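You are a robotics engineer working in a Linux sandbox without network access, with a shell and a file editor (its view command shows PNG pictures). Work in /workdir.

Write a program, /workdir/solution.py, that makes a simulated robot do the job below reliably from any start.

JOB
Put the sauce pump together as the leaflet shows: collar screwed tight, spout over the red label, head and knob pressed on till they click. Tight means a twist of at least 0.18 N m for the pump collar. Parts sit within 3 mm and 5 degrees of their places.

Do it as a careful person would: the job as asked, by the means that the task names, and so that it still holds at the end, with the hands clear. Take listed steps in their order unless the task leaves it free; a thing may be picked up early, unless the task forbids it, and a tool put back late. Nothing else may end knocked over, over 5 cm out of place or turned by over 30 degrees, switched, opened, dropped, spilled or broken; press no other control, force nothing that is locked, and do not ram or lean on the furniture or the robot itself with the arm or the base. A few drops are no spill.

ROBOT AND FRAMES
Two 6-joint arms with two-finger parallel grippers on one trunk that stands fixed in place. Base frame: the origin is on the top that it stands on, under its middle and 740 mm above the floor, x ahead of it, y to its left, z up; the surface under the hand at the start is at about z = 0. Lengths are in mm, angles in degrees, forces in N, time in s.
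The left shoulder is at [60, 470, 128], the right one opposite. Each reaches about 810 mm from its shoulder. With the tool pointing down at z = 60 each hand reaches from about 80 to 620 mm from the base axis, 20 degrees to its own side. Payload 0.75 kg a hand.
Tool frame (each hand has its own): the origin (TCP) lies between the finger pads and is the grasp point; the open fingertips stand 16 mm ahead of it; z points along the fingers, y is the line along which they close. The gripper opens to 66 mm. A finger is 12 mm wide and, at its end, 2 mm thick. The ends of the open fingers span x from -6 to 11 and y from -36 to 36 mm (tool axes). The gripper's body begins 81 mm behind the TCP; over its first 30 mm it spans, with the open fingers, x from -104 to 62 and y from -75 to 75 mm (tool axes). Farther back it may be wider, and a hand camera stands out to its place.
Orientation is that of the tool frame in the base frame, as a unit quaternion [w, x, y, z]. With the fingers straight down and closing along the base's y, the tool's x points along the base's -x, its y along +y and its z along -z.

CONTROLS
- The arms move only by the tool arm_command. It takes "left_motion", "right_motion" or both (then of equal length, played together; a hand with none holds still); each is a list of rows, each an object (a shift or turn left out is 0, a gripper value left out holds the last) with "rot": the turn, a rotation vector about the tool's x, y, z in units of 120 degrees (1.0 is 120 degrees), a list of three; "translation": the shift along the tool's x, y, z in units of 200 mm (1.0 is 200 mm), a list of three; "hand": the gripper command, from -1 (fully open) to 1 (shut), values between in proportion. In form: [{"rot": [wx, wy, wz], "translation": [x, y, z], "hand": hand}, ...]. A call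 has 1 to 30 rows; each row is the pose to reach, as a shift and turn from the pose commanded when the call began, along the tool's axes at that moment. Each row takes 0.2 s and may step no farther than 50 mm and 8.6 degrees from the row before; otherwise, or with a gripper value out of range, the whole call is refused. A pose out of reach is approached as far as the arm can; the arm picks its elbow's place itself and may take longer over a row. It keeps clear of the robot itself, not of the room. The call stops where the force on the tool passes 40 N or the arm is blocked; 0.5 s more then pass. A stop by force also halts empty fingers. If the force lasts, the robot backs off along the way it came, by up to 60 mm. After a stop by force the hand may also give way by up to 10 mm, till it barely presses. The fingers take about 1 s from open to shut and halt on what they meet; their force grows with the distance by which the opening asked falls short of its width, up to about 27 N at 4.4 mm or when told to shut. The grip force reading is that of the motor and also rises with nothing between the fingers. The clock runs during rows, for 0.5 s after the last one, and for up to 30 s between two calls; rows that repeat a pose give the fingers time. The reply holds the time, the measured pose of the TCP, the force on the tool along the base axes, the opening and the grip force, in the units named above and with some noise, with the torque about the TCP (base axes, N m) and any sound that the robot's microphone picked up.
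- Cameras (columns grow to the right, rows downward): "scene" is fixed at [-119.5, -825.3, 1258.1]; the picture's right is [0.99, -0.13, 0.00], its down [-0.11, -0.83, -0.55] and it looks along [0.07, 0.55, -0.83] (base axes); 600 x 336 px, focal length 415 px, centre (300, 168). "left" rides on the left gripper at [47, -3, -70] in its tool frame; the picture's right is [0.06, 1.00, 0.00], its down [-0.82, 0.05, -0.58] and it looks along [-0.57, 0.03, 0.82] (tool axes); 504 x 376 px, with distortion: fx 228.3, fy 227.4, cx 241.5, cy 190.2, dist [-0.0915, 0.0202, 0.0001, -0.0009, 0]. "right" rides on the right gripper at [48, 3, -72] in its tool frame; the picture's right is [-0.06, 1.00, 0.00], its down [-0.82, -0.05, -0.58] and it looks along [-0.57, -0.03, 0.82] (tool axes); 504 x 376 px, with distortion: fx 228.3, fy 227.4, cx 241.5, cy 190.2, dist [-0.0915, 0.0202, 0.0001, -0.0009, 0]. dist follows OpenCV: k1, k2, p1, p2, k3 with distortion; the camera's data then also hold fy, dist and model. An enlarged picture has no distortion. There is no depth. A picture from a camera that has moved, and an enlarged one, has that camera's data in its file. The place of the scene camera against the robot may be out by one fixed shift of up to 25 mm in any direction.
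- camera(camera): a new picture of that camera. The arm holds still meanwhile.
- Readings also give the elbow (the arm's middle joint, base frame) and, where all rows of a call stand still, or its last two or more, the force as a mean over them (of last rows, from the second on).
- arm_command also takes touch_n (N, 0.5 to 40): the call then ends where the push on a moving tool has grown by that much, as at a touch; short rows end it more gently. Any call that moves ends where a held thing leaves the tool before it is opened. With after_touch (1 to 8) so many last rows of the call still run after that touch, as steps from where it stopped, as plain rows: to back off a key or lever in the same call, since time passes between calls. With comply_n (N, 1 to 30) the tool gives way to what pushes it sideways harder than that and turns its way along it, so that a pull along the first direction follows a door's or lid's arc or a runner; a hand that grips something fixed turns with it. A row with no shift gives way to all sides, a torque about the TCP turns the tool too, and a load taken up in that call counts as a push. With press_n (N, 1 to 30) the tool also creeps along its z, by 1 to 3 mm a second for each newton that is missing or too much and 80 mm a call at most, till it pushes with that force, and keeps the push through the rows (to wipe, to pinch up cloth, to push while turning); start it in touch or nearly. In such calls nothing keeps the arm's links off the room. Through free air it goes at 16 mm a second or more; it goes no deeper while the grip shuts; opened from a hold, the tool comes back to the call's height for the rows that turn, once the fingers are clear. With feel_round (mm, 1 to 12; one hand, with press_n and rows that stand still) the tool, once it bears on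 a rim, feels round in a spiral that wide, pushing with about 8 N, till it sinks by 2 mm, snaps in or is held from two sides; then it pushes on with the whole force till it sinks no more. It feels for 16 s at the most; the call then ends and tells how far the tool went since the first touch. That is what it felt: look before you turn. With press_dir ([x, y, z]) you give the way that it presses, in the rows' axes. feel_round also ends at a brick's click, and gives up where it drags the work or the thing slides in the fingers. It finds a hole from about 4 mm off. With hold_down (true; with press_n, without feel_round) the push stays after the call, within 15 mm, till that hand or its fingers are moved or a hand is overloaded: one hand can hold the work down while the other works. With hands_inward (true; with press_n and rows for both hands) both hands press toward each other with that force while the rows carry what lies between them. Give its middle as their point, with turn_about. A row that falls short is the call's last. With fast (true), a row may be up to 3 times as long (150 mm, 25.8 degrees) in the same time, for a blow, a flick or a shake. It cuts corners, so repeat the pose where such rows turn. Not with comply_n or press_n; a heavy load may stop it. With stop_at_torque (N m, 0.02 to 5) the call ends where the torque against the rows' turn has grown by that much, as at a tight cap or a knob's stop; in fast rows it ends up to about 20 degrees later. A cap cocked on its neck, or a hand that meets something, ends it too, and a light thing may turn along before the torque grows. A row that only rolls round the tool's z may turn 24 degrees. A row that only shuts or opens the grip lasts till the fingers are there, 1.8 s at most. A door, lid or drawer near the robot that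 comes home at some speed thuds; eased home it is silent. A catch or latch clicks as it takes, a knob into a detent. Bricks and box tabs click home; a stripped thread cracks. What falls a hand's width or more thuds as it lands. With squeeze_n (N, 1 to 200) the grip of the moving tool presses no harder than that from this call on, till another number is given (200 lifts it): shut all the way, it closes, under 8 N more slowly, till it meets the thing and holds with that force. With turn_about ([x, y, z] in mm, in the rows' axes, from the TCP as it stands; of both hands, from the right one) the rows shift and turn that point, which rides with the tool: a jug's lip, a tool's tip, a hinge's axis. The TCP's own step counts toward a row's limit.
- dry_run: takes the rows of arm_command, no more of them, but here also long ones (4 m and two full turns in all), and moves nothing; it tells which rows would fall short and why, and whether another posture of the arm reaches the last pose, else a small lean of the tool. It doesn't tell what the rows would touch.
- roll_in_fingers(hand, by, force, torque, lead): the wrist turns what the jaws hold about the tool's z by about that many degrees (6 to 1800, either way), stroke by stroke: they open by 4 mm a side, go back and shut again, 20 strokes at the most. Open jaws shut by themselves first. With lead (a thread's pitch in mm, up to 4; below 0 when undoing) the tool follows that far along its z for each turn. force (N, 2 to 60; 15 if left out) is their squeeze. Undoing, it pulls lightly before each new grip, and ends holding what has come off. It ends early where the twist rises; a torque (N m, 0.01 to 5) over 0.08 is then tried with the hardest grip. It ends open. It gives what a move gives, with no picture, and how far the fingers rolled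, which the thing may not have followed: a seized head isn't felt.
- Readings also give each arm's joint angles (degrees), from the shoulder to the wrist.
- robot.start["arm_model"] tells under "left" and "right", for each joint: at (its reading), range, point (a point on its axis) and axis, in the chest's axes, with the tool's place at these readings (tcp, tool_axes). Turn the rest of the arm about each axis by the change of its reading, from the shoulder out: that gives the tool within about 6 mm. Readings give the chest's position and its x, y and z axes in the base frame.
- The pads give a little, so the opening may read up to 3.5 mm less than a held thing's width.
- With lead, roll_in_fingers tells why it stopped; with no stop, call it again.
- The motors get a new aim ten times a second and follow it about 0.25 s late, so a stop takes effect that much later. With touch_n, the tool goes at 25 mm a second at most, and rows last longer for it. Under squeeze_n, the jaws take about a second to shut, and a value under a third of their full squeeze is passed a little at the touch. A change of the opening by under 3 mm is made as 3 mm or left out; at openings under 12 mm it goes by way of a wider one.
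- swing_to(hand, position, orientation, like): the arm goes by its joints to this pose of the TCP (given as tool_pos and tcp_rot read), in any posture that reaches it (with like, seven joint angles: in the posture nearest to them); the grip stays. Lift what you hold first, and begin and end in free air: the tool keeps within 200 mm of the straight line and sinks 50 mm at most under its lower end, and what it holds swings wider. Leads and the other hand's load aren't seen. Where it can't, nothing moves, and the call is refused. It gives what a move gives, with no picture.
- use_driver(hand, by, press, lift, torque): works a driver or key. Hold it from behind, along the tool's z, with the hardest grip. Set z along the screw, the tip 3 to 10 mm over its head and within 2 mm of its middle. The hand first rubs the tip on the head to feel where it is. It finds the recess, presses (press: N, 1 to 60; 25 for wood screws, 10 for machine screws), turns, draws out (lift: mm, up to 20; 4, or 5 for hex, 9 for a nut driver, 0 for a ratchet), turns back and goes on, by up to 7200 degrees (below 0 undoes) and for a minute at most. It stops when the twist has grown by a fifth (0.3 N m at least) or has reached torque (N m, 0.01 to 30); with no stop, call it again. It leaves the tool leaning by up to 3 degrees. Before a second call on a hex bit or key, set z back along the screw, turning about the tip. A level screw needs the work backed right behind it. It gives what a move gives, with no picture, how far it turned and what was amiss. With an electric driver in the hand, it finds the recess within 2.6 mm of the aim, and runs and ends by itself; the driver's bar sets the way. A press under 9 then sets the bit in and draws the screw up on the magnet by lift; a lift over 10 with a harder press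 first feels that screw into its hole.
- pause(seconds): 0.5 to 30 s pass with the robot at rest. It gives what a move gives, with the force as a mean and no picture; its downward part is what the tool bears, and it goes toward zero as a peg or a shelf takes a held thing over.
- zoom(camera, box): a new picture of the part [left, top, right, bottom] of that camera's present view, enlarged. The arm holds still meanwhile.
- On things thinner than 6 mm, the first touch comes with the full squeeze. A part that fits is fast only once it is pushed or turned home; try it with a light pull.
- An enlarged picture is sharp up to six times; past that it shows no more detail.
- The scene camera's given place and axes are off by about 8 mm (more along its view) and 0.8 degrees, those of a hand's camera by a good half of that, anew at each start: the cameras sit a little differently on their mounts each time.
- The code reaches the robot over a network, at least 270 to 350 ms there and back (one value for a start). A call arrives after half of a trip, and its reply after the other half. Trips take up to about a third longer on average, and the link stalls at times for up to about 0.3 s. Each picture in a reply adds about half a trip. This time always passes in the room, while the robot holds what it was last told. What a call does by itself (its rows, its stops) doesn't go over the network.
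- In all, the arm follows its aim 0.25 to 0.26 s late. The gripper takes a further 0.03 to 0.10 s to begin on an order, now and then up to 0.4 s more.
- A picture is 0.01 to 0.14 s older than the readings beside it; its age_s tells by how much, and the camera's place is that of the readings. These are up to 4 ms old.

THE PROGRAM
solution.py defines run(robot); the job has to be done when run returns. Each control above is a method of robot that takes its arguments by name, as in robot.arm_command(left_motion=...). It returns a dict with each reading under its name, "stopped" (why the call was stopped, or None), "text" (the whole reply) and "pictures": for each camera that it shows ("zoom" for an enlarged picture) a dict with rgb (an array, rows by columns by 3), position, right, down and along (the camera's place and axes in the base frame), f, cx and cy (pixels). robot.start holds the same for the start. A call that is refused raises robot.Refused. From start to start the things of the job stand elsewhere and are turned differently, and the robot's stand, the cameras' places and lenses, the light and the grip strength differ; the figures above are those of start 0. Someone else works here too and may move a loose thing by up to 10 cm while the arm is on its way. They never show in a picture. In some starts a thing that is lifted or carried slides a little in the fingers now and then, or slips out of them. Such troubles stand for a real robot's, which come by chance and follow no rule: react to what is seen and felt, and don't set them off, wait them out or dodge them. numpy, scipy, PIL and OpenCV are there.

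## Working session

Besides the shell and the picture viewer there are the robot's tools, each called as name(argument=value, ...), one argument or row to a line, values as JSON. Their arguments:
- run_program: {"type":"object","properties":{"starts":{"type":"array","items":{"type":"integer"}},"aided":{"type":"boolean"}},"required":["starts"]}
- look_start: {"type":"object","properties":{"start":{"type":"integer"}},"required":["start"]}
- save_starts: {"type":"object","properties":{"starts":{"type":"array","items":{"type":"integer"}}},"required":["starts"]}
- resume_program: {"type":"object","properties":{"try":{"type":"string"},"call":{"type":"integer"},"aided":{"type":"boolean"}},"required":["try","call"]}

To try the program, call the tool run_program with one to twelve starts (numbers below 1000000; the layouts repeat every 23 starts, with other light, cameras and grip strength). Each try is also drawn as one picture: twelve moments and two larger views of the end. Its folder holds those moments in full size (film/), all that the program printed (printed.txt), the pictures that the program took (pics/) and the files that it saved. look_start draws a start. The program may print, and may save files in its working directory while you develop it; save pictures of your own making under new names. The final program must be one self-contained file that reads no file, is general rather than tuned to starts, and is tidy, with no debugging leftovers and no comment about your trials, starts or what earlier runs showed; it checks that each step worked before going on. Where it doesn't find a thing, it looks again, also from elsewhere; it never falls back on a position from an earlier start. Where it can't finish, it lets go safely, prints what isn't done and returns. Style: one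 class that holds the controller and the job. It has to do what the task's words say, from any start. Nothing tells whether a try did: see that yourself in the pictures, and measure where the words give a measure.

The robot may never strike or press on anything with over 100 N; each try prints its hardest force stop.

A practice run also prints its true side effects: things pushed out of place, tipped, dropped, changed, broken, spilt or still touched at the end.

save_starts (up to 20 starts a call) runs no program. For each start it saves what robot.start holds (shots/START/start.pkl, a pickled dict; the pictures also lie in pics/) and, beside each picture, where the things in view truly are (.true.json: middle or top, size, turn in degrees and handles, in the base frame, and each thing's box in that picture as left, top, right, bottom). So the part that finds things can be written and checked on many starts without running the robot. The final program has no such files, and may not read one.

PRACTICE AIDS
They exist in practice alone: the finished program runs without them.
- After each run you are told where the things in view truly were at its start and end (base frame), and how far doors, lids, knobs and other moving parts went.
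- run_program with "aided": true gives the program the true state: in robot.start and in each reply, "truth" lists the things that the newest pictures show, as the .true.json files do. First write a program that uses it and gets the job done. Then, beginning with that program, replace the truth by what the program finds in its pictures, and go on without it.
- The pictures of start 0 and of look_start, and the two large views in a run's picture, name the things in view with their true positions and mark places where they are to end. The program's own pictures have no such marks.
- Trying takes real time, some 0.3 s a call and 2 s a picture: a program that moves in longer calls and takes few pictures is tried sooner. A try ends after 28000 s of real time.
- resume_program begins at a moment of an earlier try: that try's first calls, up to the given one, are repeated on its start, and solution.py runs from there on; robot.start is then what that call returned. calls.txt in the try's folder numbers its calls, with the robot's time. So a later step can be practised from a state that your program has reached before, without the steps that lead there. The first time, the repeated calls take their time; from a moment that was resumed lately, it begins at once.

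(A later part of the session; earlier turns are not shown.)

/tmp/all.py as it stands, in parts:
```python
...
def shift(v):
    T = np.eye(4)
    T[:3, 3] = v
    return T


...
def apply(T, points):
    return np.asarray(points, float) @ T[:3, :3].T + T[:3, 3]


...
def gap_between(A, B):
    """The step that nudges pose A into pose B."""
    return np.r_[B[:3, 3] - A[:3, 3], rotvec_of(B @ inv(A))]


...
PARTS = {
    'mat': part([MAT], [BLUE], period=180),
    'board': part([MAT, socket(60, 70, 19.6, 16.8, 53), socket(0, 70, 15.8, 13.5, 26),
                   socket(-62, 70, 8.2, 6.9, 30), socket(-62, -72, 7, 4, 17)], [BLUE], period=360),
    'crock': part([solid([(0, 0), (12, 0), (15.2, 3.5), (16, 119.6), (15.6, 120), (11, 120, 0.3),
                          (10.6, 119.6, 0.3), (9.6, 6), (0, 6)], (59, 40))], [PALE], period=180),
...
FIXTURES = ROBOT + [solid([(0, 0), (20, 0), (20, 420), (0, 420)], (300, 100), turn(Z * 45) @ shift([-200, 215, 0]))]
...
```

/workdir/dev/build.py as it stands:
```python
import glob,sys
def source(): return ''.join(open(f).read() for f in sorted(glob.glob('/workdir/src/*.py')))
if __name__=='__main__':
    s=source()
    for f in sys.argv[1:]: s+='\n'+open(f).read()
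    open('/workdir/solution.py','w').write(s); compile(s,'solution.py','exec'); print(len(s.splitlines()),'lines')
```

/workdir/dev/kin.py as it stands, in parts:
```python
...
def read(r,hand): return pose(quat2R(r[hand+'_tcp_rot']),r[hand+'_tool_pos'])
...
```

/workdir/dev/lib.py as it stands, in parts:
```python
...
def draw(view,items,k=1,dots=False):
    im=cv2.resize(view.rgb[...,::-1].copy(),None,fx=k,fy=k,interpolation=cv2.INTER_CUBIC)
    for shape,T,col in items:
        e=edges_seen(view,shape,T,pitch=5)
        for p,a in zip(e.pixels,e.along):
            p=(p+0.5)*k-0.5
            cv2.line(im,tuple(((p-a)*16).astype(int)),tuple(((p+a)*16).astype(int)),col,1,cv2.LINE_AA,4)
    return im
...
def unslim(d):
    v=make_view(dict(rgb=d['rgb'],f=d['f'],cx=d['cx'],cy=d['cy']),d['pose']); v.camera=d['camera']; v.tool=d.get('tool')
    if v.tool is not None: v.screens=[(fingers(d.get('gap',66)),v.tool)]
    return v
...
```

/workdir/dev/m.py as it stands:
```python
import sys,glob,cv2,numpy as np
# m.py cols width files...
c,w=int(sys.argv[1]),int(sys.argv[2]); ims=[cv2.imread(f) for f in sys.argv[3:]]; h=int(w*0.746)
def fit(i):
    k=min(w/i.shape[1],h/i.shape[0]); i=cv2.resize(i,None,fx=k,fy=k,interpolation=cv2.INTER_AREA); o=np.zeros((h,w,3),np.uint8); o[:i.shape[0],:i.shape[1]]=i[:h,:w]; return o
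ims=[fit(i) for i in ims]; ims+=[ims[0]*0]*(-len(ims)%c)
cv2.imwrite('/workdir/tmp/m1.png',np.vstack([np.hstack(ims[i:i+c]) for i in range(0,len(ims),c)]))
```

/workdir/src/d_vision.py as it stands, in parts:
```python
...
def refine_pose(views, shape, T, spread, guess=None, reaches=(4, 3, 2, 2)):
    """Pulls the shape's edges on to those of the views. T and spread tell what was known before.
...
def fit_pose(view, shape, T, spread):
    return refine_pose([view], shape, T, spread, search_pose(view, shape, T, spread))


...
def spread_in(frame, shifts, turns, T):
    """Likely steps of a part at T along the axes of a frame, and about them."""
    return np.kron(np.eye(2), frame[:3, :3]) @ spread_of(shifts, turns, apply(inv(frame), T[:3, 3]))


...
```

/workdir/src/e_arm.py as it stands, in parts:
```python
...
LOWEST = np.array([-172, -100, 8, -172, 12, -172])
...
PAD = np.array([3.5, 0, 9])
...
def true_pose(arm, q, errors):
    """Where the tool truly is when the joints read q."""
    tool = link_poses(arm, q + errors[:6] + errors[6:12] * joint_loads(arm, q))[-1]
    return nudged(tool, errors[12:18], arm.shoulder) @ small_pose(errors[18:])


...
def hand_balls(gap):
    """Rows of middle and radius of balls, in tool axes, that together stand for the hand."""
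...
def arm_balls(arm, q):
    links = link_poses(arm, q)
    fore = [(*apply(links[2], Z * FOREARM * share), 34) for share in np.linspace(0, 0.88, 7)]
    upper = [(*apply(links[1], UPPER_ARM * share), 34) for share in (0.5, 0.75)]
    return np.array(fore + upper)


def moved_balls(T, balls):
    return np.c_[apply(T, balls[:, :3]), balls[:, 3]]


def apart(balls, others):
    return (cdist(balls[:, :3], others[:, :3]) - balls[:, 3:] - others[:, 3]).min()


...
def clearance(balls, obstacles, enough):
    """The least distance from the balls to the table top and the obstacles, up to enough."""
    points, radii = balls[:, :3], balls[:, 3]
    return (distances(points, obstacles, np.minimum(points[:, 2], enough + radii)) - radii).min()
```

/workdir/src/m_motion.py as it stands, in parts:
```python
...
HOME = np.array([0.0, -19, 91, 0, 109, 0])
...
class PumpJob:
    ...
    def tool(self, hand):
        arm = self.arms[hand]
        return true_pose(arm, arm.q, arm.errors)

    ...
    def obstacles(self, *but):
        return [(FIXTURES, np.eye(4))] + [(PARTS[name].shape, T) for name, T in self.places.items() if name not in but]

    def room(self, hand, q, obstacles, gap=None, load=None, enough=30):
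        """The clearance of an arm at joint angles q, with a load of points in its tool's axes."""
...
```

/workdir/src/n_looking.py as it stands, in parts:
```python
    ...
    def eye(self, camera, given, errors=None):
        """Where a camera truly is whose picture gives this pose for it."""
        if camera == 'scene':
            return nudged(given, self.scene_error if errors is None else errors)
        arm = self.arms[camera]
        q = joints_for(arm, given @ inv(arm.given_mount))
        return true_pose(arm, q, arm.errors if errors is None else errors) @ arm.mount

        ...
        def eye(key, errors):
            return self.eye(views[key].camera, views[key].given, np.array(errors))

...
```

```bash
cd /workdir; for s in 6 5 12 13; do echo "=== $s"; cat runs/021_start$s/printed.txt | tail -5; cut -c1-200 runs/021_start$s/log.txt | tail -70; done
```

```text
=== 6
Not done: cylinder, ball, spring, piston, collar, ring, head, knob
  fit 70 knob scene 0.60/0.60 116 moved [ 0. -0. -0.  0. -0. -0.] tilt 0.0 vs truth [-6.8  4.7 -0. ] 0
  fit 71 ring scene 0.85/0.85 110 moved [ 2.2 -0.2 -0.2 -0.  -0.  -0. ] tilt 0.0 vs truth [-0.7  0.3 -0.2] 0
  fit 72 collar scene 0.78/0.78 233 moved [ 0.5  0.  -0.2  0.  -0.1  0. ] tilt 0.1 vs truth [-3.3  0.6 -0.2] 0
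  fit 73 lid scene 0.86/0.86 542 moved [ 0.1 -0.1  0.1  0.2  0.3  2. ] tilt 0.3 vs truth [-4.9  4.5 -0.4] 0
  fit 74 cylinder scene 0.92/0.92 261 moved [ 0.3 -0.  -0.1  0.1  0.1  0. ] tilt 0.2 vs truth [ 0.1  2.  -0.1] 0
  fit 75 head scene 0.57/0.57 188 moved [-0.9 -0.1 -0.9 -0.4 -1.6 -0.9] tilt 1.6 vs truth [-0.8 -1.3 -1.4] 0
  fit 76 head scene 0.36/0.36 149 moved [-0.  -0.6 -0.  -0.   0.   0.9] tilt 0.0 vs truth [-573.8   66.9   -8.5] 0
  fit 77 head scene 0.22/0.22 184 moved [ 1.4 -2.4 -0.2  0.   0.   1.2] tilt 90.0 vs truth [  6.3 234.3 -18.2] 0
  fit 78 head scene 0.34/0.34 146 moved [-0.2  0.   0.  -0.   0.  -0.5] tilt 90.0 vs truth [-593.7   74.4  -18. ] 0
  fit 79 head scene 0.20/0.20 128 moved [-0.   1.9  0.1 -0.   0.  -0.8] tilt 0.0 vs truth [ 71.  196.2  -8.4] 0
  fit 80 head scene 0.53/0.53 164 moved [-0.6 -0.4 -0.5 -8.   5.2  0.5] tilt 9.5 vs truth [-430.6   -1.9   -9. ] 0
  fit 81 piston scene 0.77/0.77 190 moved [-0.3  0.4 -0.3  0.7  0.8  0. ] tilt 1.1 vs truth [ 0.2 -1.  -0.3] 0
  fit 82 spring scene 0.60/0.60 594 moved [ 0.2 -0.1 -0.1 -0.  -0.  -0. ] tilt 0.0 vs truth [-0.5 -0.8 -0.1] 0
  fit 83 ball scene 0.68/0.68 48 moved [ 0.5 -0.1 -0.   0.   0.  -0. ] tilt 0.0 vs truth [-1.  -1.  -0.5] 0
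  fit 86 head left 0.51/0.51 195 moved [ 2.8  0.8 -2.   4.6 -4.3  0.1] tilt 7.2 vs truth [ 2.  -0.5 -3.4] 0
cpu 101
STATE 86_found call 86
off [-0.95  0.52  0.  ] yaw -0.5847204706058449
  ERR board [311.0, 226.0, 27.0] 0 [ 0.8 -0.7 -0.5] 0
  ERR lid [-129.0, -205.0, 23.0] 0 [-4.   4.  -0.4] 0
  ERR cylinder [117.0, 360.0, 64.0] 0 [ 1.1  1.4 -0.1] 0
  ERR ball [330.0, 155.0, 16.0] 0 [-0.1 -1.5 -0.5] 0
  ERR spring [340.0, 46.0, 31.0] 0 [ 0.5 -1.3 -0.1] 0
  ERR piston [387.0, 284.0, 51.0] 0 [ 1.1 -1.5 -0.3] 1
  ERR collar [223.0, -51.0, 13.0] 0 [-2.4  0.  -0.2] 0
  ERR ring [267.0, 182.0, 15.0] 0 [ 0.3 -0.2 -0.2] 0
  ERR head [372.0, 233.0, 28.0] 0 [ 2.9 -1.  -3.4] 7
  ERR knob [-103.0, -340.0, 17.0] 0 [-5.8  4.2 -0. ] 0
grip lid right (0, 21, 0) 64 0.93
  fit 90 lid right 0.72/0.72 250 moved [ 2.3 -1.9  1.  -0.1 -0.   0.3] tilt 0.3 vs truth [-2.6  2.6  0.6] 0
  fit 92 lid right 0.75/0.75 262 moved [ 0.1  0.2  0.3 -0.1  0.  -0.1] tilt 0.3 vs truth [-2.6  2.8  1. ] 0
at grip [ 0.57  0.16  0.66  0.1   0.17 -0.06]
gap 43.7 44 26.3
  fit 97 lid right 0.67/0.67 304 moved [ 0.1 -0.  -0.2  0.1 -0.2  0.1] tilt 0.5 vs truth [-2.5  2.5  0.9] 1
  fit 99 lid right 0.57/0.57 295 moved [-0.7 -0.9 -4.6 -0.3  0.5  0.2] tilt 0.7 vs truth [-0.9  0.5  0.2] 0
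  fit 100 crock right 0.74/0.42 91 moved [ 0.7 -0.6 -0.2 -0.   0.   0. ] tilt 0.0 vs truth [-0.2 -0.1 -0.2] 0
  fit 102 lid right 0.69/0.69 295 moved [-0.2 -0.2 -0.  -0.1  0.1 -0.1] tilt 0.2 vs truth [-1.2  0.9  1. ] 0
  fit 108 lid right 0.69/0.69 295 moved [ 0.   0.1  0.3  0.  -0.   0.1] tilt 0.3 vs truth [-0.3  0.6  0.4] 0
  st h5 109 lag [-0.1  1.1 -2.3 -0.2  0.1 -0. ] F [2.4, 14.1, 1.7] M [-0.13, -0.04, -0.04] gap 43.7  []
  st h-1 110 lag [ 0.1  1.1  1.7 -0.   0.  -0.1] F [1.8, 12.5, 4.6] M [-0.07, 0.06, 0.03] gap 43.7  []
  st h-4 111 lag [-0.   1.   4.6  0.4 -0.1 -0.1] F [1.3, 8.0, 5.9] M [-0.44, -0.04, -0.07] gap 43.7  []
  fit 117 crock right 0.80/0.09 78 moved [-0.4  0.8  0.1  0.2 -0.   0.2] tilt 0.2 vs truth [-0.5  0.8  0.1] 0
  fit 118 lid right 0.78/0.78 532 moved [-0.1 -0.1  1.   0.   0.  -0.3] tilt 0.1 vs truth [-0.6  0.5  0.5] 0
inspect lid [-0.1 -0.1  1. ] 0.1
cpu 104
STATE 118_lid call 118
  TRUE lid ([150.0, 52.0, 127.0], [112.0, 141.0], 41.0, 0)
  TRUE crock ([150.0, 52.0, 60.0], [0.0, 120.0], 41.0, 0)
grip cylinder left (-45, 127, 0) 59 0.65
  fit 123 cylinder left 0.80/0.80 223 moved [ 1.4 -0.2 -0.6 -0.2 -0.   0. ] tilt 0.1 vs truth [ 1.5  1.7 -0.7] 0
  fit 125 cylinder left 0.81/0.81 239 moved [-0.3 -0.  -0.2  0.   0.  -0. ] tilt 0.2 vs truth [ 1.2  1.7 -0.9] 0
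at grip [ 0.05 -0.32 -0.15  0.11 -0.28  0.08]
gap 37.2 39 27.0
  fit 130 cylinder left 0.57/0.57 108 moved [ 9.4  5.9 -1.1  3.4 -8.4 -4.7] tilt 9.3 vs truth [10.1  6.9 -2.3] 1
TROUBLE the left arm has no free way
cpu 109
STATE 130_trouble call 130
TROUBLE the left arm has no free way
cpu 110
STATE 132_trouble call 132
TROUBLE the left arm has no free way
cpu 111
STATE 134_trouble call 134
TROUBLE the left arm has no free way
cpu 112
STATE 136_trouble call 136
TROUBLE the left arm has no free way
cpu 113
STATE 138_trouble call 138
END
=== 5
  fit 6 board scene 0.79/0.79 445 moved [ -7.1   1.8 -10.1  -0.6  -0.4   0.3] tilt 0.7 vs truth [-13.5 -13.8 -10.6] 0
  fit 7 board scene 0.11/0.03 373 moved [ 4.1  2.2 -2.3 -0.1 -0.   2.2] tilt 0.1 vs truth [  76.6 -169.2   -2.8] 0
  fit 8 board scene 0.19/0.14 372 moved [ 0.5 -0.7 -4.1 -0.3 -0.1 -1.1] tilt 0.3 vs truth [ 70.1 108.6  -4.6] 0
board [0.43 0.18 0.18 0.15] [0.79 0.03 0.14]
  fit 9 mat scene 0.88/0.88 303 moved [-8.8 -3.2 -9.5 -0.4 -0.1 -0.1] tilt 0.4
  fit 10 mat scene 0.88/0.88 300 moved [-11.8   4.6  -9.2  -0.4  -0.2   5.5] tilt 0.4
  fit 11 mat scene 0.10/0.06 157 moved [-1.1 -1.   0.6 -0.   0.1 -2. ] tilt 0.1
mat [0.52 0.3  0.18 0.1 ] [0.88 0.88 0.06]
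  fit 12 crock scene 0.82/0.82 393 moved [-13.6   3.7 -12.   -0.2   0.3  -0.8] tilt 0.4 vs truth [-15.8 -13.3 -12. ] 0
  fit 13 crock scene 0.19/0.19 385 moved [ -7.6  27.1 -28.5   0.4  -0.3  -0.6] tilt 0.5 vs truth [-528.5  215.6  -28.5] 0
  fit 14 crock scene 0.16/0.16 400 moved [  4.3 100.8  -5.3  -0.5   0.4  -7. ] tilt 0.6 vs truth [-40.4  -1.9  -5.3] 0
crock [0.26 0.2  0.16 0.16] [0.82 0.19 0.16]
left [('board', 0.71, 258), ('crock', 0.83, 94)]
left [('board', 0.67, 256), ('crock', 0.79, 136)]
left [('board', 0.72, 263), ('crock', 0.68, 73)]
left [('board', 0.72, 261), ('crock', 0.68, 150)]
left [('board', 0.73, 264), ('crock', 0.67, 102)]
left [('board', 0.7, 282)]
left [('board', 0.71, 278), ('crock', 0.71, 143)]
left [('board', 0.72, 244), ('crock', 0.47, 57)]
right [('board', 0.72, 276), ('crock', 0.93, 90)]
right [('mat', 0.84, 124)]
right [('board', 0.72, 188), ('crock', 0.77, 202)]
right [('board', 0.8, 62), ('crock', 0.56, 173)]
right [('board', 0.69, 72), ('crock', 0.7, 171)]
right [('mat', 0.82, 134)]
right [('mat', 0.82, 155), ('crock', 0.41, 75)]
right [('board', 0.71, 280), ('crock', 0.67, 142)]
adjust [1.9 2.7 1.9 0.9 0.9 1.  1.1 1.2 1.1 1.4 1.6 1.4 4.2 1.2 1.  1.7 1.4 5.8 0.9 0.5 2.  1.4 1.  1.7 7.1 1.4 2.  1.4 1.5 2.4 1.1 0.6] 
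 [ 0.2  0.5  0.2 -0.6  0.3 -1.2  0.  -0.5  0.  -0.  -0.3 -0.   0.1 -0.6  0.8  0.1 -1.1 -0.  -0.3  0.8 -0.4  0.2 -0.3  0.3  0.5  0.2 -0.7 -0.5 -0.1 -1.1 -0.  -0.2  0.2
  1.4  0.1  0.  -0.2  0.5  0.3 -0.4  1.   0.   0.1  0.2  0.1  0.1 -0.4 -0.3  1.   1.   0.8  0.5 -0.1  0.9  0.1  0.3  0.1  0.2  0.2  0.2  0.2  0.3  0.2]
left [('board', 0.71, 258), ('crock', 0.83, 94)]
left [('board', 0.67, 255), ('crock', 0.78, 136)]
left [('board', 0.72, 263), ('crock', 0.68, 73)]
left [('board', 0.72, 261), ('crock', 0.68, 150)]
left [('board', 0.73, 264), ('crock', 0.58, 102)]
left [('board', 0.7, 282)]
left [('board', 0.71, 278), ('crock', 0.7, 143)]
left [('board', 0.72, 244), ('crock', 0.78, 57)]
right [('board', 0.72, 277), ('crock', 0.93, 90)]
right [('mat', 0.84, 124)]
right [('board', 0.72, 189), ('crock', 0.77, 202)]
right [('board', 0.8, 61), ('crock', 0.64, 169)]
right [('board', 0.68, 74), ('crock', 0.7, 171)]
right [('mat', 0.82, 134)]
right [('mat', 0.87, 155), ('crock', 0.41, 75)]
right [('board', 0.72, 281), ('crock', 0.66, 142)]
adjust [1.8 2.6 1.8 1.1 0.9 1.  1.1 1.1 0.8 0.8 1.3 0.9 0.7 1.2 0.7 1.5 1.2 0.8 1.4 0.6 1.8 1.5 0.9 0.9 1.3 1.3 2.  1.4 1.7 2.6 1.3 0.4] 
 [ 0.2  0.4  0.3 -0.6  0.3 -1.2  0.  -0.2 -0.1  0.2 -0.3  0.   0.1 -1.   0.5  0.9 -1.9 -0.   0.1  0.4 -0.3 -0.1 -0.5  0.3  0.5  0.1 -0.5 -0.5 -0.1 -1.1 -0.  -0.1  0.3
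  1.2  0.2  0.  -0.2  0.8  0.3 -0.2  0.9  0.   0.1  0.4 -0.1  0.1 -0.3 -0.3  1.   1.1  0.8  0.5 -0.1  1.   0.   0.   0.   0.   0.  -0.   0.  -0.   0. ]
label [0.31 0.  ]
  fit 70 knob scene 0.34/0.34 104 moved [ 1.4  0.  -0.1  0.   0.   0. ] tilt 0.0 vs truth [ 0.  -3.7 -5.1] 21
  fit 71 knob scene 0.36/0.36 104 moved [ 1.2  0.5 -0.1  0.   0.  -0. ] tilt 0.0 vs truth [ 0.2 -3.5 -5.1] 21
  fit 72 ring scene 0.85/0.68 96 moved [ 2.2  0.3 -0.1 -0.  -0.   0. ] tilt 0.0 vs truth [-1.4  1.4 -0.1] 0
  fit 73 collar scene 0.81/0.81 196 moved [ 0.  -0.1 -0.1 -0.  -0.   0. ] tilt 0.1 vs truth [-0.1 -0.6 -0.1] 0
=== 12
  fit 6 board scene 0.82/0.82 475 moved [-14.3  -0.4 -17.9   0.1  -0.9  -0.1] tilt 0.9 vs truth [-10.9 -11.  -18.4] 0
  fit 7 board scene 0.16/0.08 358 moved [ 2.7 -6.2 -7.  -0.2  0.2 -7.1] tilt 0.3 vs truth [ 59.3 146.1  -7.5] 0
  fit 8 board scene 0.29/0.29 455 moved [-2.   0.9  4.3 -0.2 -0.2  3.2] tilt 0.3 vs truth [27.2 -6.4  3.8] 0
board [0.39 0.28 0.21 0.17] [0.82 0.08 0.29]
  fit 9 mat scene 0.83/0.76 419 moved [-26.9 -10.4 -22.6   0.   -0.7  -0.7] tilt 0.7
  fit 10 mat scene 0.83/0.76 413 moved [-26.9 -11.9 -22.6   0.   -0.7  -0.2] tilt 0.7
  fit 11 mat scene 0.27/0.19 413 moved [ 3.4 -0.3 -2.8 -0.5 -0.6  2.1] tilt 0.8
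mat [0.47 0.46 0.17 0.16] [0.76 0.76 0.19]
  fit 12 crock scene 0.57/0.57 380 moved [-10.8  -2.9  -7.4   0.2   1.2   2.3] tilt 1.3 vs truth [ 4.5 -8.1 -7.4] 0
  fit 13 crock scene 0.39/0.39 394 moved [ 2.1 -2.7 -5.6 -0.2  0.9 -0.2] tilt 0.9 vs truth [-176.1 -159.6   -5.6] 0
  fit 14 crock scene 0.27/0.27 268 moved [-1.1  1.2 -1.3  0.2 -0.   1.6] tilt 0.2 vs truth [248.1 364.3  -1.3] 0
crock [0.28 0.27 0.22 0.19] [0.57 0.39 0.27]
left [('board', 0.7, 252), ('crock', 0.46, 87)]
left [('board', 0.69, 255)]
left [('board', 0.73, 253), ('crock', 0.66, 134)]
left [('board', 0.74, 253), ('crock', 0.54, 95)]
left [('board', 0.76, 309), ('crock', 0.42, 82)]
left [('board', 0.74, 277), ('crock', 0.58, 100)]
left [('board', 0.72, 270), ('crock', 0.72, 137)]
left [('board', 0.71, 289), ('crock', 0.55, 91)]
right [('board', 0.63, 111), ('mat', 0.95, 82), ('crock', 0.5, 196)]
right [('board', 0.64, 195), ('mat', 0.91, 56), ('crock', 0.51, 215)]
right [('mat', 0.9, 141)]
right [('board', 0.61, 66), ('crock', 0.6, 171)]
right [('mat', 0.88, 123), ('crock', 0.54, 75)]
right [('mat', 0.89, 98)]
right [('board', 0.72, 66), ('crock', 0.57, 197)]
right [('board', 0.68, 270), ('crock', 0.59, 137)]
adjust [ 3.8  1.1 10.9  1.1  2.1  1.   1.4  2.8  0.7  1.4  1.3  2.3  0.9  2.3  0.6  3.4  1.5  1.2  1.6  0.8  9.9  1.6  1.5  5.4  2.7  1.8  3.2  2.2  3.3  1.3  4.1 10.5  1.8
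  4.2] 
 [ 0.2  0.2 -0.3  0.2 -0.7 -0.9 -0.  -0.1 -0.1  0.2  0.1 -0.  -0.3 -0.3  0.   0.4 -0.8 -0.   0.5  0.4 -0.1  0.3 -0.   0.2 -0.3 -0.4 -0.4 -0.   0.4  0.9 -0.   0.3  0.
  0.4  0.8  0.   0.2  0.3  0.2 -0.1  0.6 -0.  -0.1  1.7 -0.2  0.3 -0.1  0.2  1.7 -0.3  0.6 -0.   0.9 -1.5  0.   0.1 -0.3 -0.4  0.1 -0.2 -0.1  0.1 -0. ]
left [('board', 0.7, 252), ('crock', 0.67, 88)]
left [('board', 0.68, 258), ('crock', 0.68, 152)]
left [('board', 0.73, 253), ('crock', 0.64, 134)]
left [('board', 0.74, 253), ('crock', 0.55, 95)]
left [('board', 0.76, 309), ('crock', 0.41, 82)]
left [('board', 0.74, 277), ('crock', 0.57, 100)]
left [('board', 0.72, 270), ('crock', 0.71, 138)]
left [('board', 0.71, 289), ('crock', 0.55, 91)]
right [('board', 0.59, 131), ('mat', 0.95, 83), ('crock', 0.51, 196)]
right [('board', 0.62, 196), ('mat', 0.88, 54), ('crock', 0.5, 214)]
right [('mat', 0.9, 141)]
right [('board', 0.6, 68), ('crock', 0.59, 171)]
right [('mat', 0.88, 123), ('crock', 0.49, 74)]
right [('mat', 0.89, 98)]
right [('board', 0.8, 64), ('crock', 0.67, 197)]
right [('board', 0.68, 281), ('crock', 0.78, 139)]
adjust [ 2.8  0.9 11.9  1.6  3.3  0.8  3.4  1.4  2.1  0.9  1.5  1.5  2.5  1.   1.5  0.9  3.3  1.7  2.3  1.3  0.8  3.7  0.9  0.6  3.4  1.4  1.1  1.8  1.6  0.5  2.   0.9  3.6
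  1.8  2.2] 
 [ 0.1  0.2 -0.3  0.2 -0.7 -1.   0.   0.1 -0.1  0.1 -0.2 -0.  -0.3  0.2  0.1  0.5 -0.9 -0.   0.6  1.  -0.4  0.4  0.   0.3 -0.3 -0.3 -0.3 -0.   0.3  0.8 -0.  -0.5 -0.1
 -0.  -0.4 -0.   0.2 -0.1  0.2 -0.4  2.3 -0.  -0.   1.3  0.5  0.3 -0.2  0.2  1.7 -0.2  0.6 -0.1  0.9 -1.6  0.   0.  -0.   0.   0.  -0.   0.   0.   0.1]
label [0.28 0.  ]
  fit 70 knob scene 0.56/0.56 132 moved [ 1.4 -0.3 -0.1  0.  -0.  -0. ] tilt 0.0 vs truth [ 0.9 -0.7 -0.1] 0
  fit 71 ring scene 0.80/0.80 106 moved [ 0.4  0.6 -0.4 -0.2 -0.1  0. ] tilt 0.2 vs truth [ 4.  -0.6 -0.4] 0
  fit 72 collar scene 0.81/0.81 178 moved [ 0.2 -0.1 -0.1  0.  -0.1  0. ] tilt 0.1 vs truth [-1.8  0.7 -0.1] 0
  fit 73 lid scene 0.84/0.84 504 moved [ 0.8  0.3  0.2 -0.1  0.5  0.5] tilt 0.5 vs truth [-1.9  3.2 -0.3] 0
  fit 74 cylinder scene 0.14/0.14 225 moved [ 1.1  0.8 -0.  -0.   0.  -1.6] tilt 88.3 vs truth [-23.6 457.7   0.2] 88
  fit 75 cylinder scene 0.80/0.80 313 moved [ 1.2  0.8  0.   0.1  0.1 -0.3] tilt 88.4 vs truth [ 3.6 -0.8  0.2] 88
=== 13
left [('board', 0.69, 250), ('crock', 0.64, 147)]
left [('board', 0.72, 263), ('crock', 0.58, 90)]
left [('board', 0.73, 276)]
left [('board', 0.65, 274), ('crock', 0.61, 137)]
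left [('board', 0.71, 261), ('crock', 0.75, 50)]
right [('mat', 0.93, 95)]
right [('board', 0.93, 52), ('mat', 0.91, 103), ('crock', 0.86, 230)]
right [('mat', 0.85, 129)]
right [('board', 0.77, 254), ('crock', 0.74, 114)]
right [('board', 0.66, 62), ('crock', 0.68, 164)]
right [('mat', 0.94, 96)]
right [('mat', 0.92, 128), ('crock', 0.76, 59)]
right [('board', 0.76, 299), ('crock', 0.83, 101)]
adjust [0.8 2.8 1.  1.2 1.5 1.2 0.5 2.3 1.5 0.8 1.3 1.1 0.7 0.7 2.3 1.  1.2 1.2 1.6 1.3 1.2 1.  2.8 1.  0.8 1.5 0.8 1.2 0.7 1.2 0.7 1.3 1.6] 
 [ 0.1 -0.3  0.7 -0.3  0.5 -0.6 -0.   0.1  0.2 -0.1  0.1 -0.   0.2  0.6  0.6  1.2 -0.6 -0.   0.2 -0.4 -0.6  0.   0.1  0.2 -0.   0.2  0.4  0.2  0.2 -1.7  0.  -0.3  0.3
  0.  -0.4 -0.  -0.1 -0.7  0.7 -0.4 -1.4 -0.   0.   0.2  0.  -0.2 -0.  -0.3 -0.6  1.2 -0.5 -0.2 -0.5  0.9 -0.  -0.   0.   0.  -0.   0.   0.   0.   0. ]
label [0.43 0.  ]
  fit 70 knob scene 0.67/0.67 110 moved [-0.1  0.1 -0.  -0.  -0.  -0. ] tilt 0.0 vs truth [-8.1 -1.4 -0. ] 0
  fit 71 ring scene 0.90/0.70 102 moved [ 1.1 -0.1 -0.1 -0.  -0.  -0. ] tilt 0.0 vs truth [-7.1  1.8 -0.1] 0
  fit 72 collar scene 0.85/0.85 179 moved [ 0.6 -0.3 -0.   0.   0.  -0. ] tilt 0.0 vs truth [-7.1 -1.1 -0. ] 0
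  fit 73 lid scene 0.79/0.79 506 moved [ 0.8 -0.1  0.5  0.1  0.5  0. ] tilt 0.5 vs truth [-7.8 -0.6 -0. ] 0
  fit 74 cylinder scene 0.87/0.87 250 moved [ 0.8 -0.3 -0.2 -0.1 -0.1  0. ] tilt 0.2 vs truth [-7.2  2.4 -0.2] 0
  fit 75 head scene 0.55/0.39 185 moved [ 1.8 -0.1 -0.1 -0.   0.  -0.5] tilt 90.0 vs truth [-5.9  2.3 -0.1] 90
  fit 76 head scene 0.39/0.39 134 moved [-0.5  0.   0.1  0.   0.   1.2] tilt 0.0 vs truth [-635.6   30.2    1.6] 90
  fit 77 head scene 0.37/0.37 143 moved [-0.  -0.3  0.   0.   0.   0.7] tilt 90.0 vs truth [-627.6   23.5   -8. ] 90
  fit 78 head scene 0.27/0.27 149 moved [ 0.7  0.9 -0.1 -0.   0.   0.2] tilt 90.0 vs truth [-565.5 -636.8   -8.2] 90
  fit 79 head scene 0.35/0.35 147 moved [ 0.1  0.6  0.   0.  -0.  -0.3] tilt 0.0 vs truth [165.5 313.7   1.5] 90
  fit 80 head scene 0.47/0.47 59 moved [ 3.7 -4.5 -1.5  2.1 -5.5  5.3] tilt 5.9 vs truth [-281.9  -81.5    0. ] 90
  fit 81 piston scene 0.13/0.13 127 moved [ 0.9  0.4 -0.  -0.   0.   0.4] tilt 96.8 vs truth [297.7 441.1 -32.7] 0
  fit 82 piston scene 0.76/0.76 111 moved [-0.8 -0.3  0.  -0.   0.1 -0. ] tilt 0.1 vs truth [-7.6  0.8  0. ] 0
  fit 83 spring scene 0.27/0.27 386 moved [ 0.2 -0.4 -0.  -0.   0.   1.5] tilt 90.0 vs truth [-660.8  183.6   -0.6] 90
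  fit 84 spring scene 0.07/0.07 566 moved [-0.1 -0.5 -0.  -0.   0.  -0.4] tilt 90.0 vs truth [160.6 414.4  -0.6] 90
  fit 85 spring scene 0.23/0.23 384 moved [-2.2 -0.4  0.3  0.  -0.   1.2] tilt 90.0 vs truth [-572.1 -501.4   -0.3] 90
  fit 86 spring scene 0.16/0.16 508 moved [-0.8  1.4  0.1  0.   0.   0.6] tilt 90.0 vs truth [-23.6 409.6  -0.4] 90
  fit 87 spring scene 0.50/0.50 574 moved [ 0.4 -0.6 -0.1  0.   0.   0.5] tilt 90.0 vs truth [-6.5  0.9 -0.6] 90
  fit 88 spring scene 0.12/0.12 573 moved [ 0.8 -0.3 -0.1  0.  -0.   1.6] tilt 90.0 vs truth [ -0.5 163.    7.4] 90
  fit 89 ball scene 0.63/0.63 48 moved [ 1.1 -0.1 -0.1  0.   0.   0. ] tilt 0.0 vs truth [-6.8  1.9 -0.6] 0
  fit 92 head left 0.13/0.13 224 moved [-9.5  1.   0.  -0.   0.   0.6] tilt 5.9 vs truth [-291.4  -80.6    0.1] 90
CRASH Traceback (most recent call last):
  File "solution.py", line 1806, in harness
    try: (fn or PumpJob.run)(J); P('END')
         ~~~~~~~~~~~~~~~~~~~^^^
  File "solution.py", line 1730, in run
    self.find(STEPS, rounds=1)
    ~~~~~~~~~^^^^^^^^^^^^^^^^^
  File "solution.py", line 1191, in find
    self.find_from_afar(missing(), tiles)
    ~~~~~~~~~~~~~~~~~~~^^^^^^^^^^^^^^^^^^
  File "solution.py", line 1174, in find_from_afar
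    any(self.confirm(name, fit.pose) for fit in fits)
    ~~~^^^^^^^^^^^^^^^^^^^^^^^^^^^^^^^^^^^^^^^^^^^^^^
  File "solution.py", line 1174, in <genexpr>
    any(self.confirm(name, fit.pose) for fit in fits)
        ~~~~~~~~~~~~^^^^^^^^^^^^^^^^
  File "solution.py", line 1143, in confirm
    fit = self.examine_loose(self.look_closely(name, leans=(0, 20, 40)), name, T, 4)
                             ~~~~~~~~~~~~~~~~~^^^^^^^^^^^^^^^^^^^^^^^^^
  File "solution.py", line 1090, in look_closely
    hand = self.stand_off(point, 135 + thing.radius, lambda hand, T: self.shown(hand, T, name, axes), leans)
  File "solution.py", line 1081, in stand_off
    self.go(hand, T)
    ~~~~~~~^^^^^^^^^
  File "solution.py", line 966, in go
    self.travel(hand, readings_for(self.arms[hand], T))
    ~~~~~~~~~~~^^^^^^^^^^^^^^^^^^^^^^^^^^^^^^^^^^^^^^^^
  File "solution.py", line 956, in travel
    raise Trouble(f'the {hand} arm has no free way')
<run_path>.Trouble: the left arm has no free way

STATE crash call 92
```

```bash
cd /workdir; ls runs/021_start5 runs/021_start5/pics | head -30; tail -3 runs/021_start5/calls.txt; cat runs/021_start5/printed.txt; python3 -c "
import cv2,glob
print({cv2.imread(f).shape for f in glob.glob('runs/021_start6/pics/*.png')})"; free -m; cat /sys/fs/cgroup/memory.max /sys/fs/cgroup/memory.events 2>/dev/null; du -sh runs; df -h /workdir | tail -1
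```

```text
runs/021_start5:
calls.txt
film
film.png
fits
log.txt
pics
printed.txt
solution.py

runs/021_start5/pics:
000_left.json
000_left.png
000_right.json
000_right.png
000_scene.json
000_scene.png
001_left.json
001_left.png
003_right.json
003_right.png
005_scene.json
005_scene.png
006_zoom.json
006_zoom.png
008_zoom.json
008_zoom.png
009_zoom.json
009_zoom.png
010_zoom.json
72 139.4 s zoom
73 140.5 s zoom
74 145.4 s zoom
{(336, 600, 3), (376, 504, 3)}
               total        used        free      shared  buff/cache   available
Mem:            3984         359        3529          13         315        3625
Swap:              0           0           0
937M	runs
/dev/vda        252G  2.5G   79G   3% /
```

```bash
cd /workdir; python3 dev/m.py 3 500 runs/021_start6/fits/0075* runs/021_start6/fits/0080* runs/021_start6/fits/0086* runs/021_start6/fits/0125* runs/021_start6/fits/0130* runs/021_start13/fits/0075* runs/021_start13/fits/0080* runs/021_start13/fits/0092* runs/021_start5/fits/0070*
```

```text
Traceback (most recent call last):
  File "/workdir/dev/m.py", line 6, in <module>
    ims=[fit(i) for i in ims]; ims+=[ims[0]*0]*(-len(ims)%c)
         ~~~^^^
  File "/workdir/dev/m.py", line 5, in fit
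    k=min(w/i.shape[1],h/i.shape[0]); i=cv2.resize(i,None,fx=k,fy=k,interpolation=cv2.INTER_AREA); o=np.zeros((h,w,3),np.uint8); o[:i.shape[0],:i.shape[1]]=i[:h,:w]; return o
            ^^^^^^^
AttributeError: 'NoneType' object has no attribute 'shape'
```

View /workdir/tmp/m1.png

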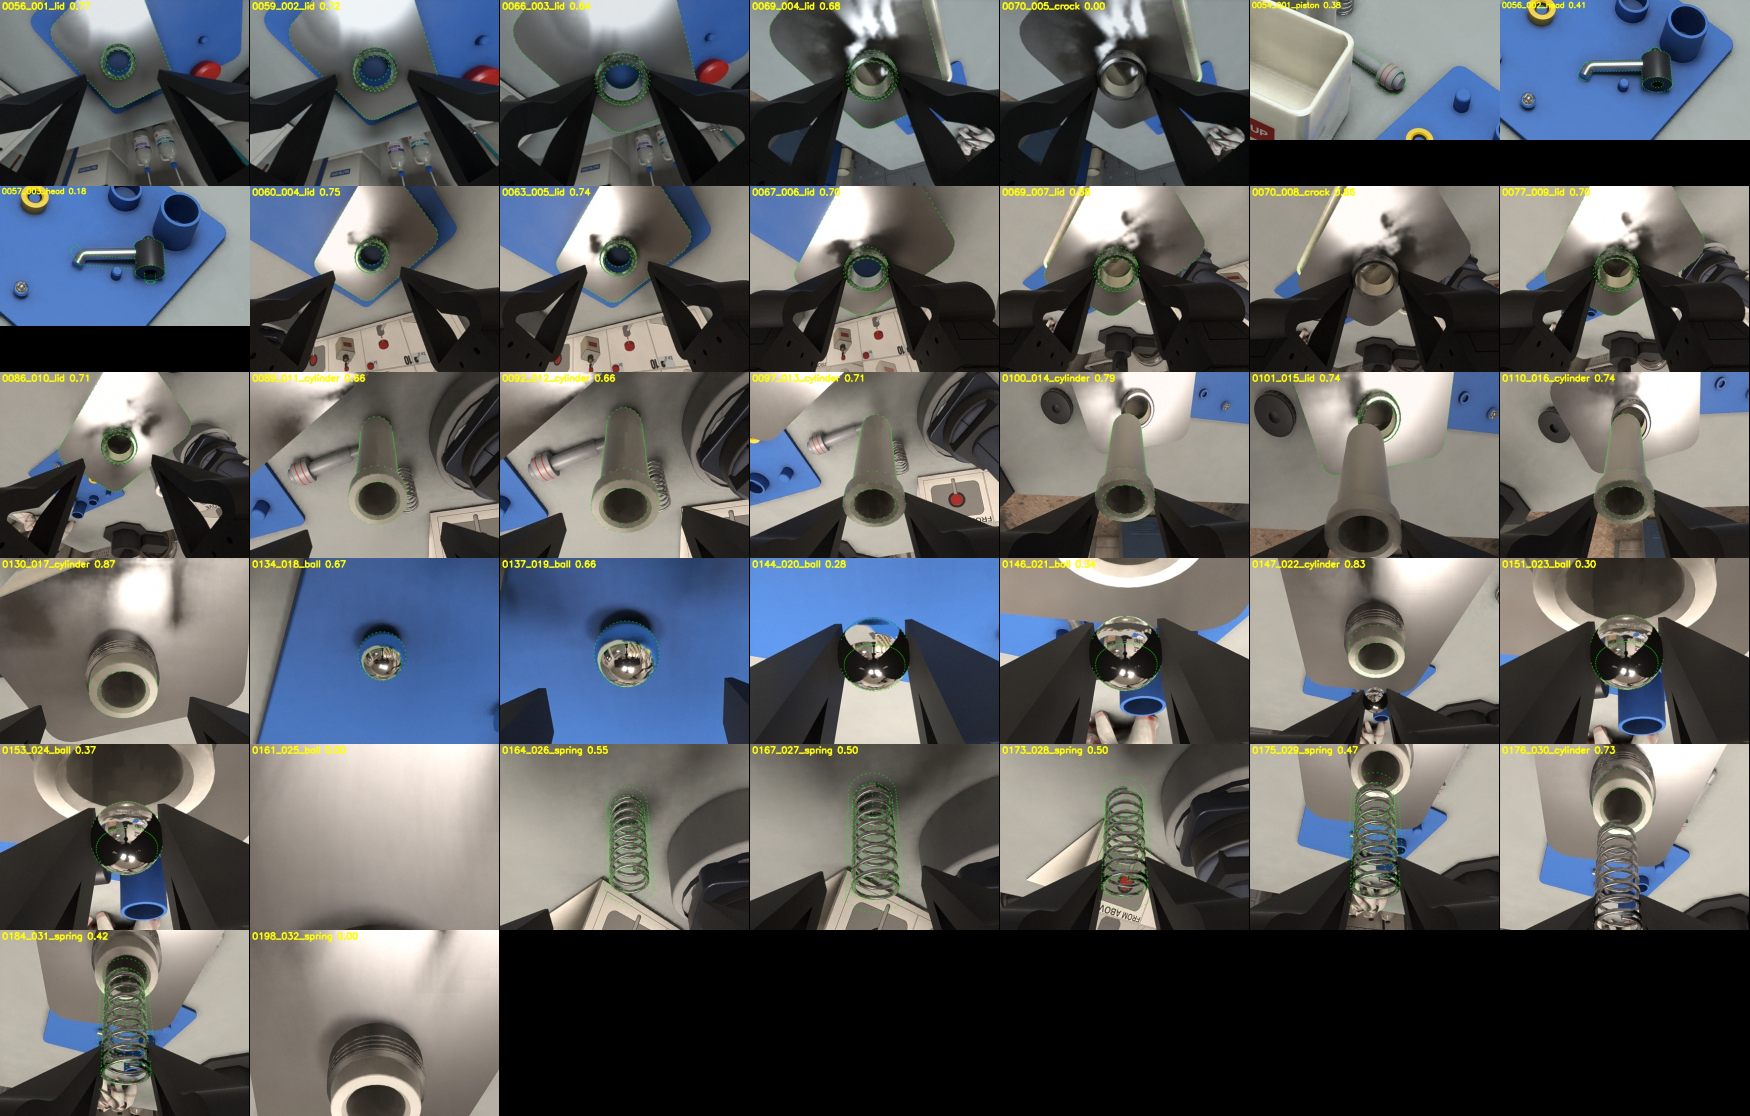

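```bash
cd /workdir; sed -i "s/for f in sys.argv\[3:\]\]/for f in sys.argv[3:] if f[-3:] in ('jpg','png')]/" dev/m.py; rm tmp/m1.png; python3 dev/m.py 3 500 runs/021_start6/fits/0075* runs/021_start6/fits/0080* runs/021_start6/fits/0086* runs/021_start6/fits/0125* runs/021_start6/fits/0130* runs/021_start13/fits/0075* runs/021_start13/fits/0080* runs/021_start13/fits/0092* runs/021_start5/fits/0070*; dmesg 2>/dev/null | tail -5
```

```text
(no output)
```

View /workdir/tmp/m1.png

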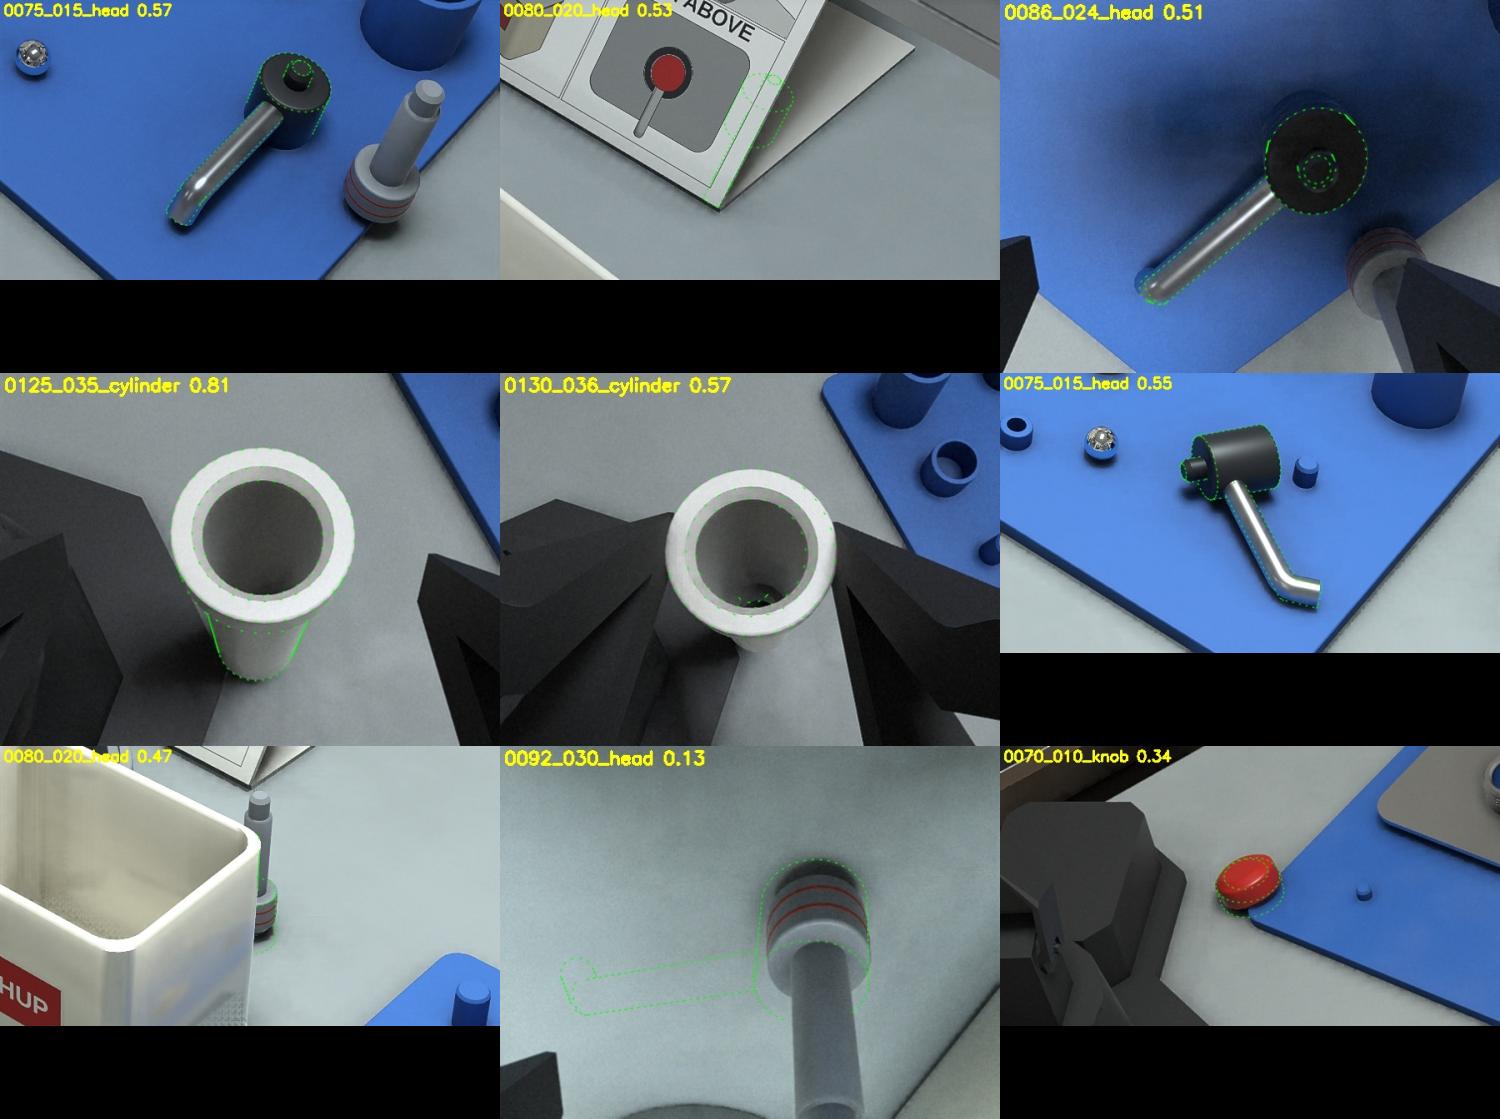

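```bash
cd /workdir; cat > tmp/e1.py <<'E'
exec(open('/workdir/dev/lib.py').read())
def load(path):
    J=PumpJob.__new__(PumpJob); d,truth,n=pickle.load(open(path,'rb')); J.__dict__.update(d); J.truth=truth; return J
for path in ('runs/021_start6/state_130_trouble.pkl','runs/021_start13/state_crash.pkl'):
    J=load(path); a=J.arms['left']; print(a.q, J.tool('left')[:3,3], a.gap, a.held)
    ob=J.obstacles(); load_=J.load('left')
    for q in (a.q, np.maximum(a.q-[0,22,0,0,0,0],LOWEST), np.r_[a.q[0],HOME[1:5],a.q[5]], HOME):
        T=true_pose(a,q,a.errors); balls=moved_balls(T,hand_balls(a.gap))
        if load_ is not None: balls=np.vstack([balls,np.c_[apply(T,load_),np.zeros(len(load_))]])
        own=arm_balls(a,q)
        print(q,T[:3,3],'room',J.room('left',q,ob,load=load_,enough=45),'self',apart(balls,own[-2:]),[round(clearance(np.vstack([balls,own]),[([p],np.eye(4))],99)) for p in FIXTURES])
E
python3 tmp/e1.py
```

```text
[118.92 -34.56 140.73 -29.67 106.96 -45.54] [111.18 360.49 183.76] 37.2 cylinder
[118.92 -34.56 140.73 -29.67 106.96 -45.54] [111.18 360.49 183.76] room 35.15007304039569 self 82.0250460199695 [51, 51, 51, 51, 51, 35, 39, 51, 51]
[118.92 -56.56 140.73 -29.67 106.96 -45.54] [124.03 382.84 205.64] room 43.85645605099843 self 82.0675084416263 [73, 73, 73, 73, 73, 59, 44, 73, 73]
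[118.92 -19.    91.     0.   109.   -45.54] [-58.93 255.41 322.94] room -22.878007062477877 self 189.34790581091457 [99, 99, 99, 99, 99, 99, 86, 99, -23]
[  0. -19.  91.   0. 109.   0.] [302.28 471.22 325.11] room 45.0 self 175.22709390584686 [99, 99, 99, 99, 99, 99, 86, 99, 99]
[ 75.66  -8.84 125.02  19.79  48.33 -52.91] [ 93.66 140.37 112.  ] 66.0 None
[ 75.66  -8.84 125.02  19.79  48.33 -52.91] [ 93.66 140.37 112.  ] room 32.44321784457806 self 200.54959829396597 [94, 81, 94, 94, 94, 94, 87, 94, 32]
[ 75.66 -30.84 125.02  19.79  48.33 -52.91] [ 88.92 157.46 236.28] room 22.82144813276794 self 200.91659044705148 [99, 99, 99, 99, 99, 99, 78, 99, 23]
[ 75.66 -19.    91.     0.   109.   -52.91] [120.43 245.7  322.53] room 34.1215865589452 self 173.4531177881885 [99, 99, 99, 99, 99, 99, 86, 99, 34]
[  0. -19.  91.   0. 109.   0.] [292.66 472.49 323.85] room 45.0 self 169.6536492307729 [99, 99, 99, 99, 99, 99, 86, 99, 99]
```

```bash
cd /workdir; cat > tmp/e2.py <<'E'
exec(open('/workdir/dev/lib.py').read())
d,name,T,pose,poses,t=pickle.load(open(glob.glob('runs/021_start6/fits/0130*.pkl')[0],'rb'))
v=unslim(d); tool=v.tool
turns=np.array([1,2,1.5]); ims=[]
for sp in (spread_in(tool@shift(PAD),[1,.4,.7],turns,T),spread_in(tool@shift(PAD),[4,1,4],3*turns,T)):
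    f=fit_pose(v,PARTS[name].shape,T,sp); print(f.seen,f.count,gap_between(T,f.pose)); ims.append(draw(v,[(PARTS[name].shape,f.pose,(0,255,0))],1.5))
f=refine_pose([v],PARTS[name].shape,T,sp/3); print(f.seen,f.count,gap_between(T,f.pose))
ims.append(draw(v,[(PARTS[name].shape,T,(0,255,0))],1.5))
cv2.imwrite('tmp/m1.png',np.hstack(ims)[120:520])
E
python3 tmp/e2.py
```

```text
0.3154044803989592 147 [ 1.52  2.2   0.22  0.36 -0.65 -0.45]
0.7519369801083386 125 [ 7.61  3.58 -0.27  0.67 -3.45 -3.09]
0.2483163875275746 149 [ 1.6  -0.19 -0.06 -0.09 -0.63  0.11]
```

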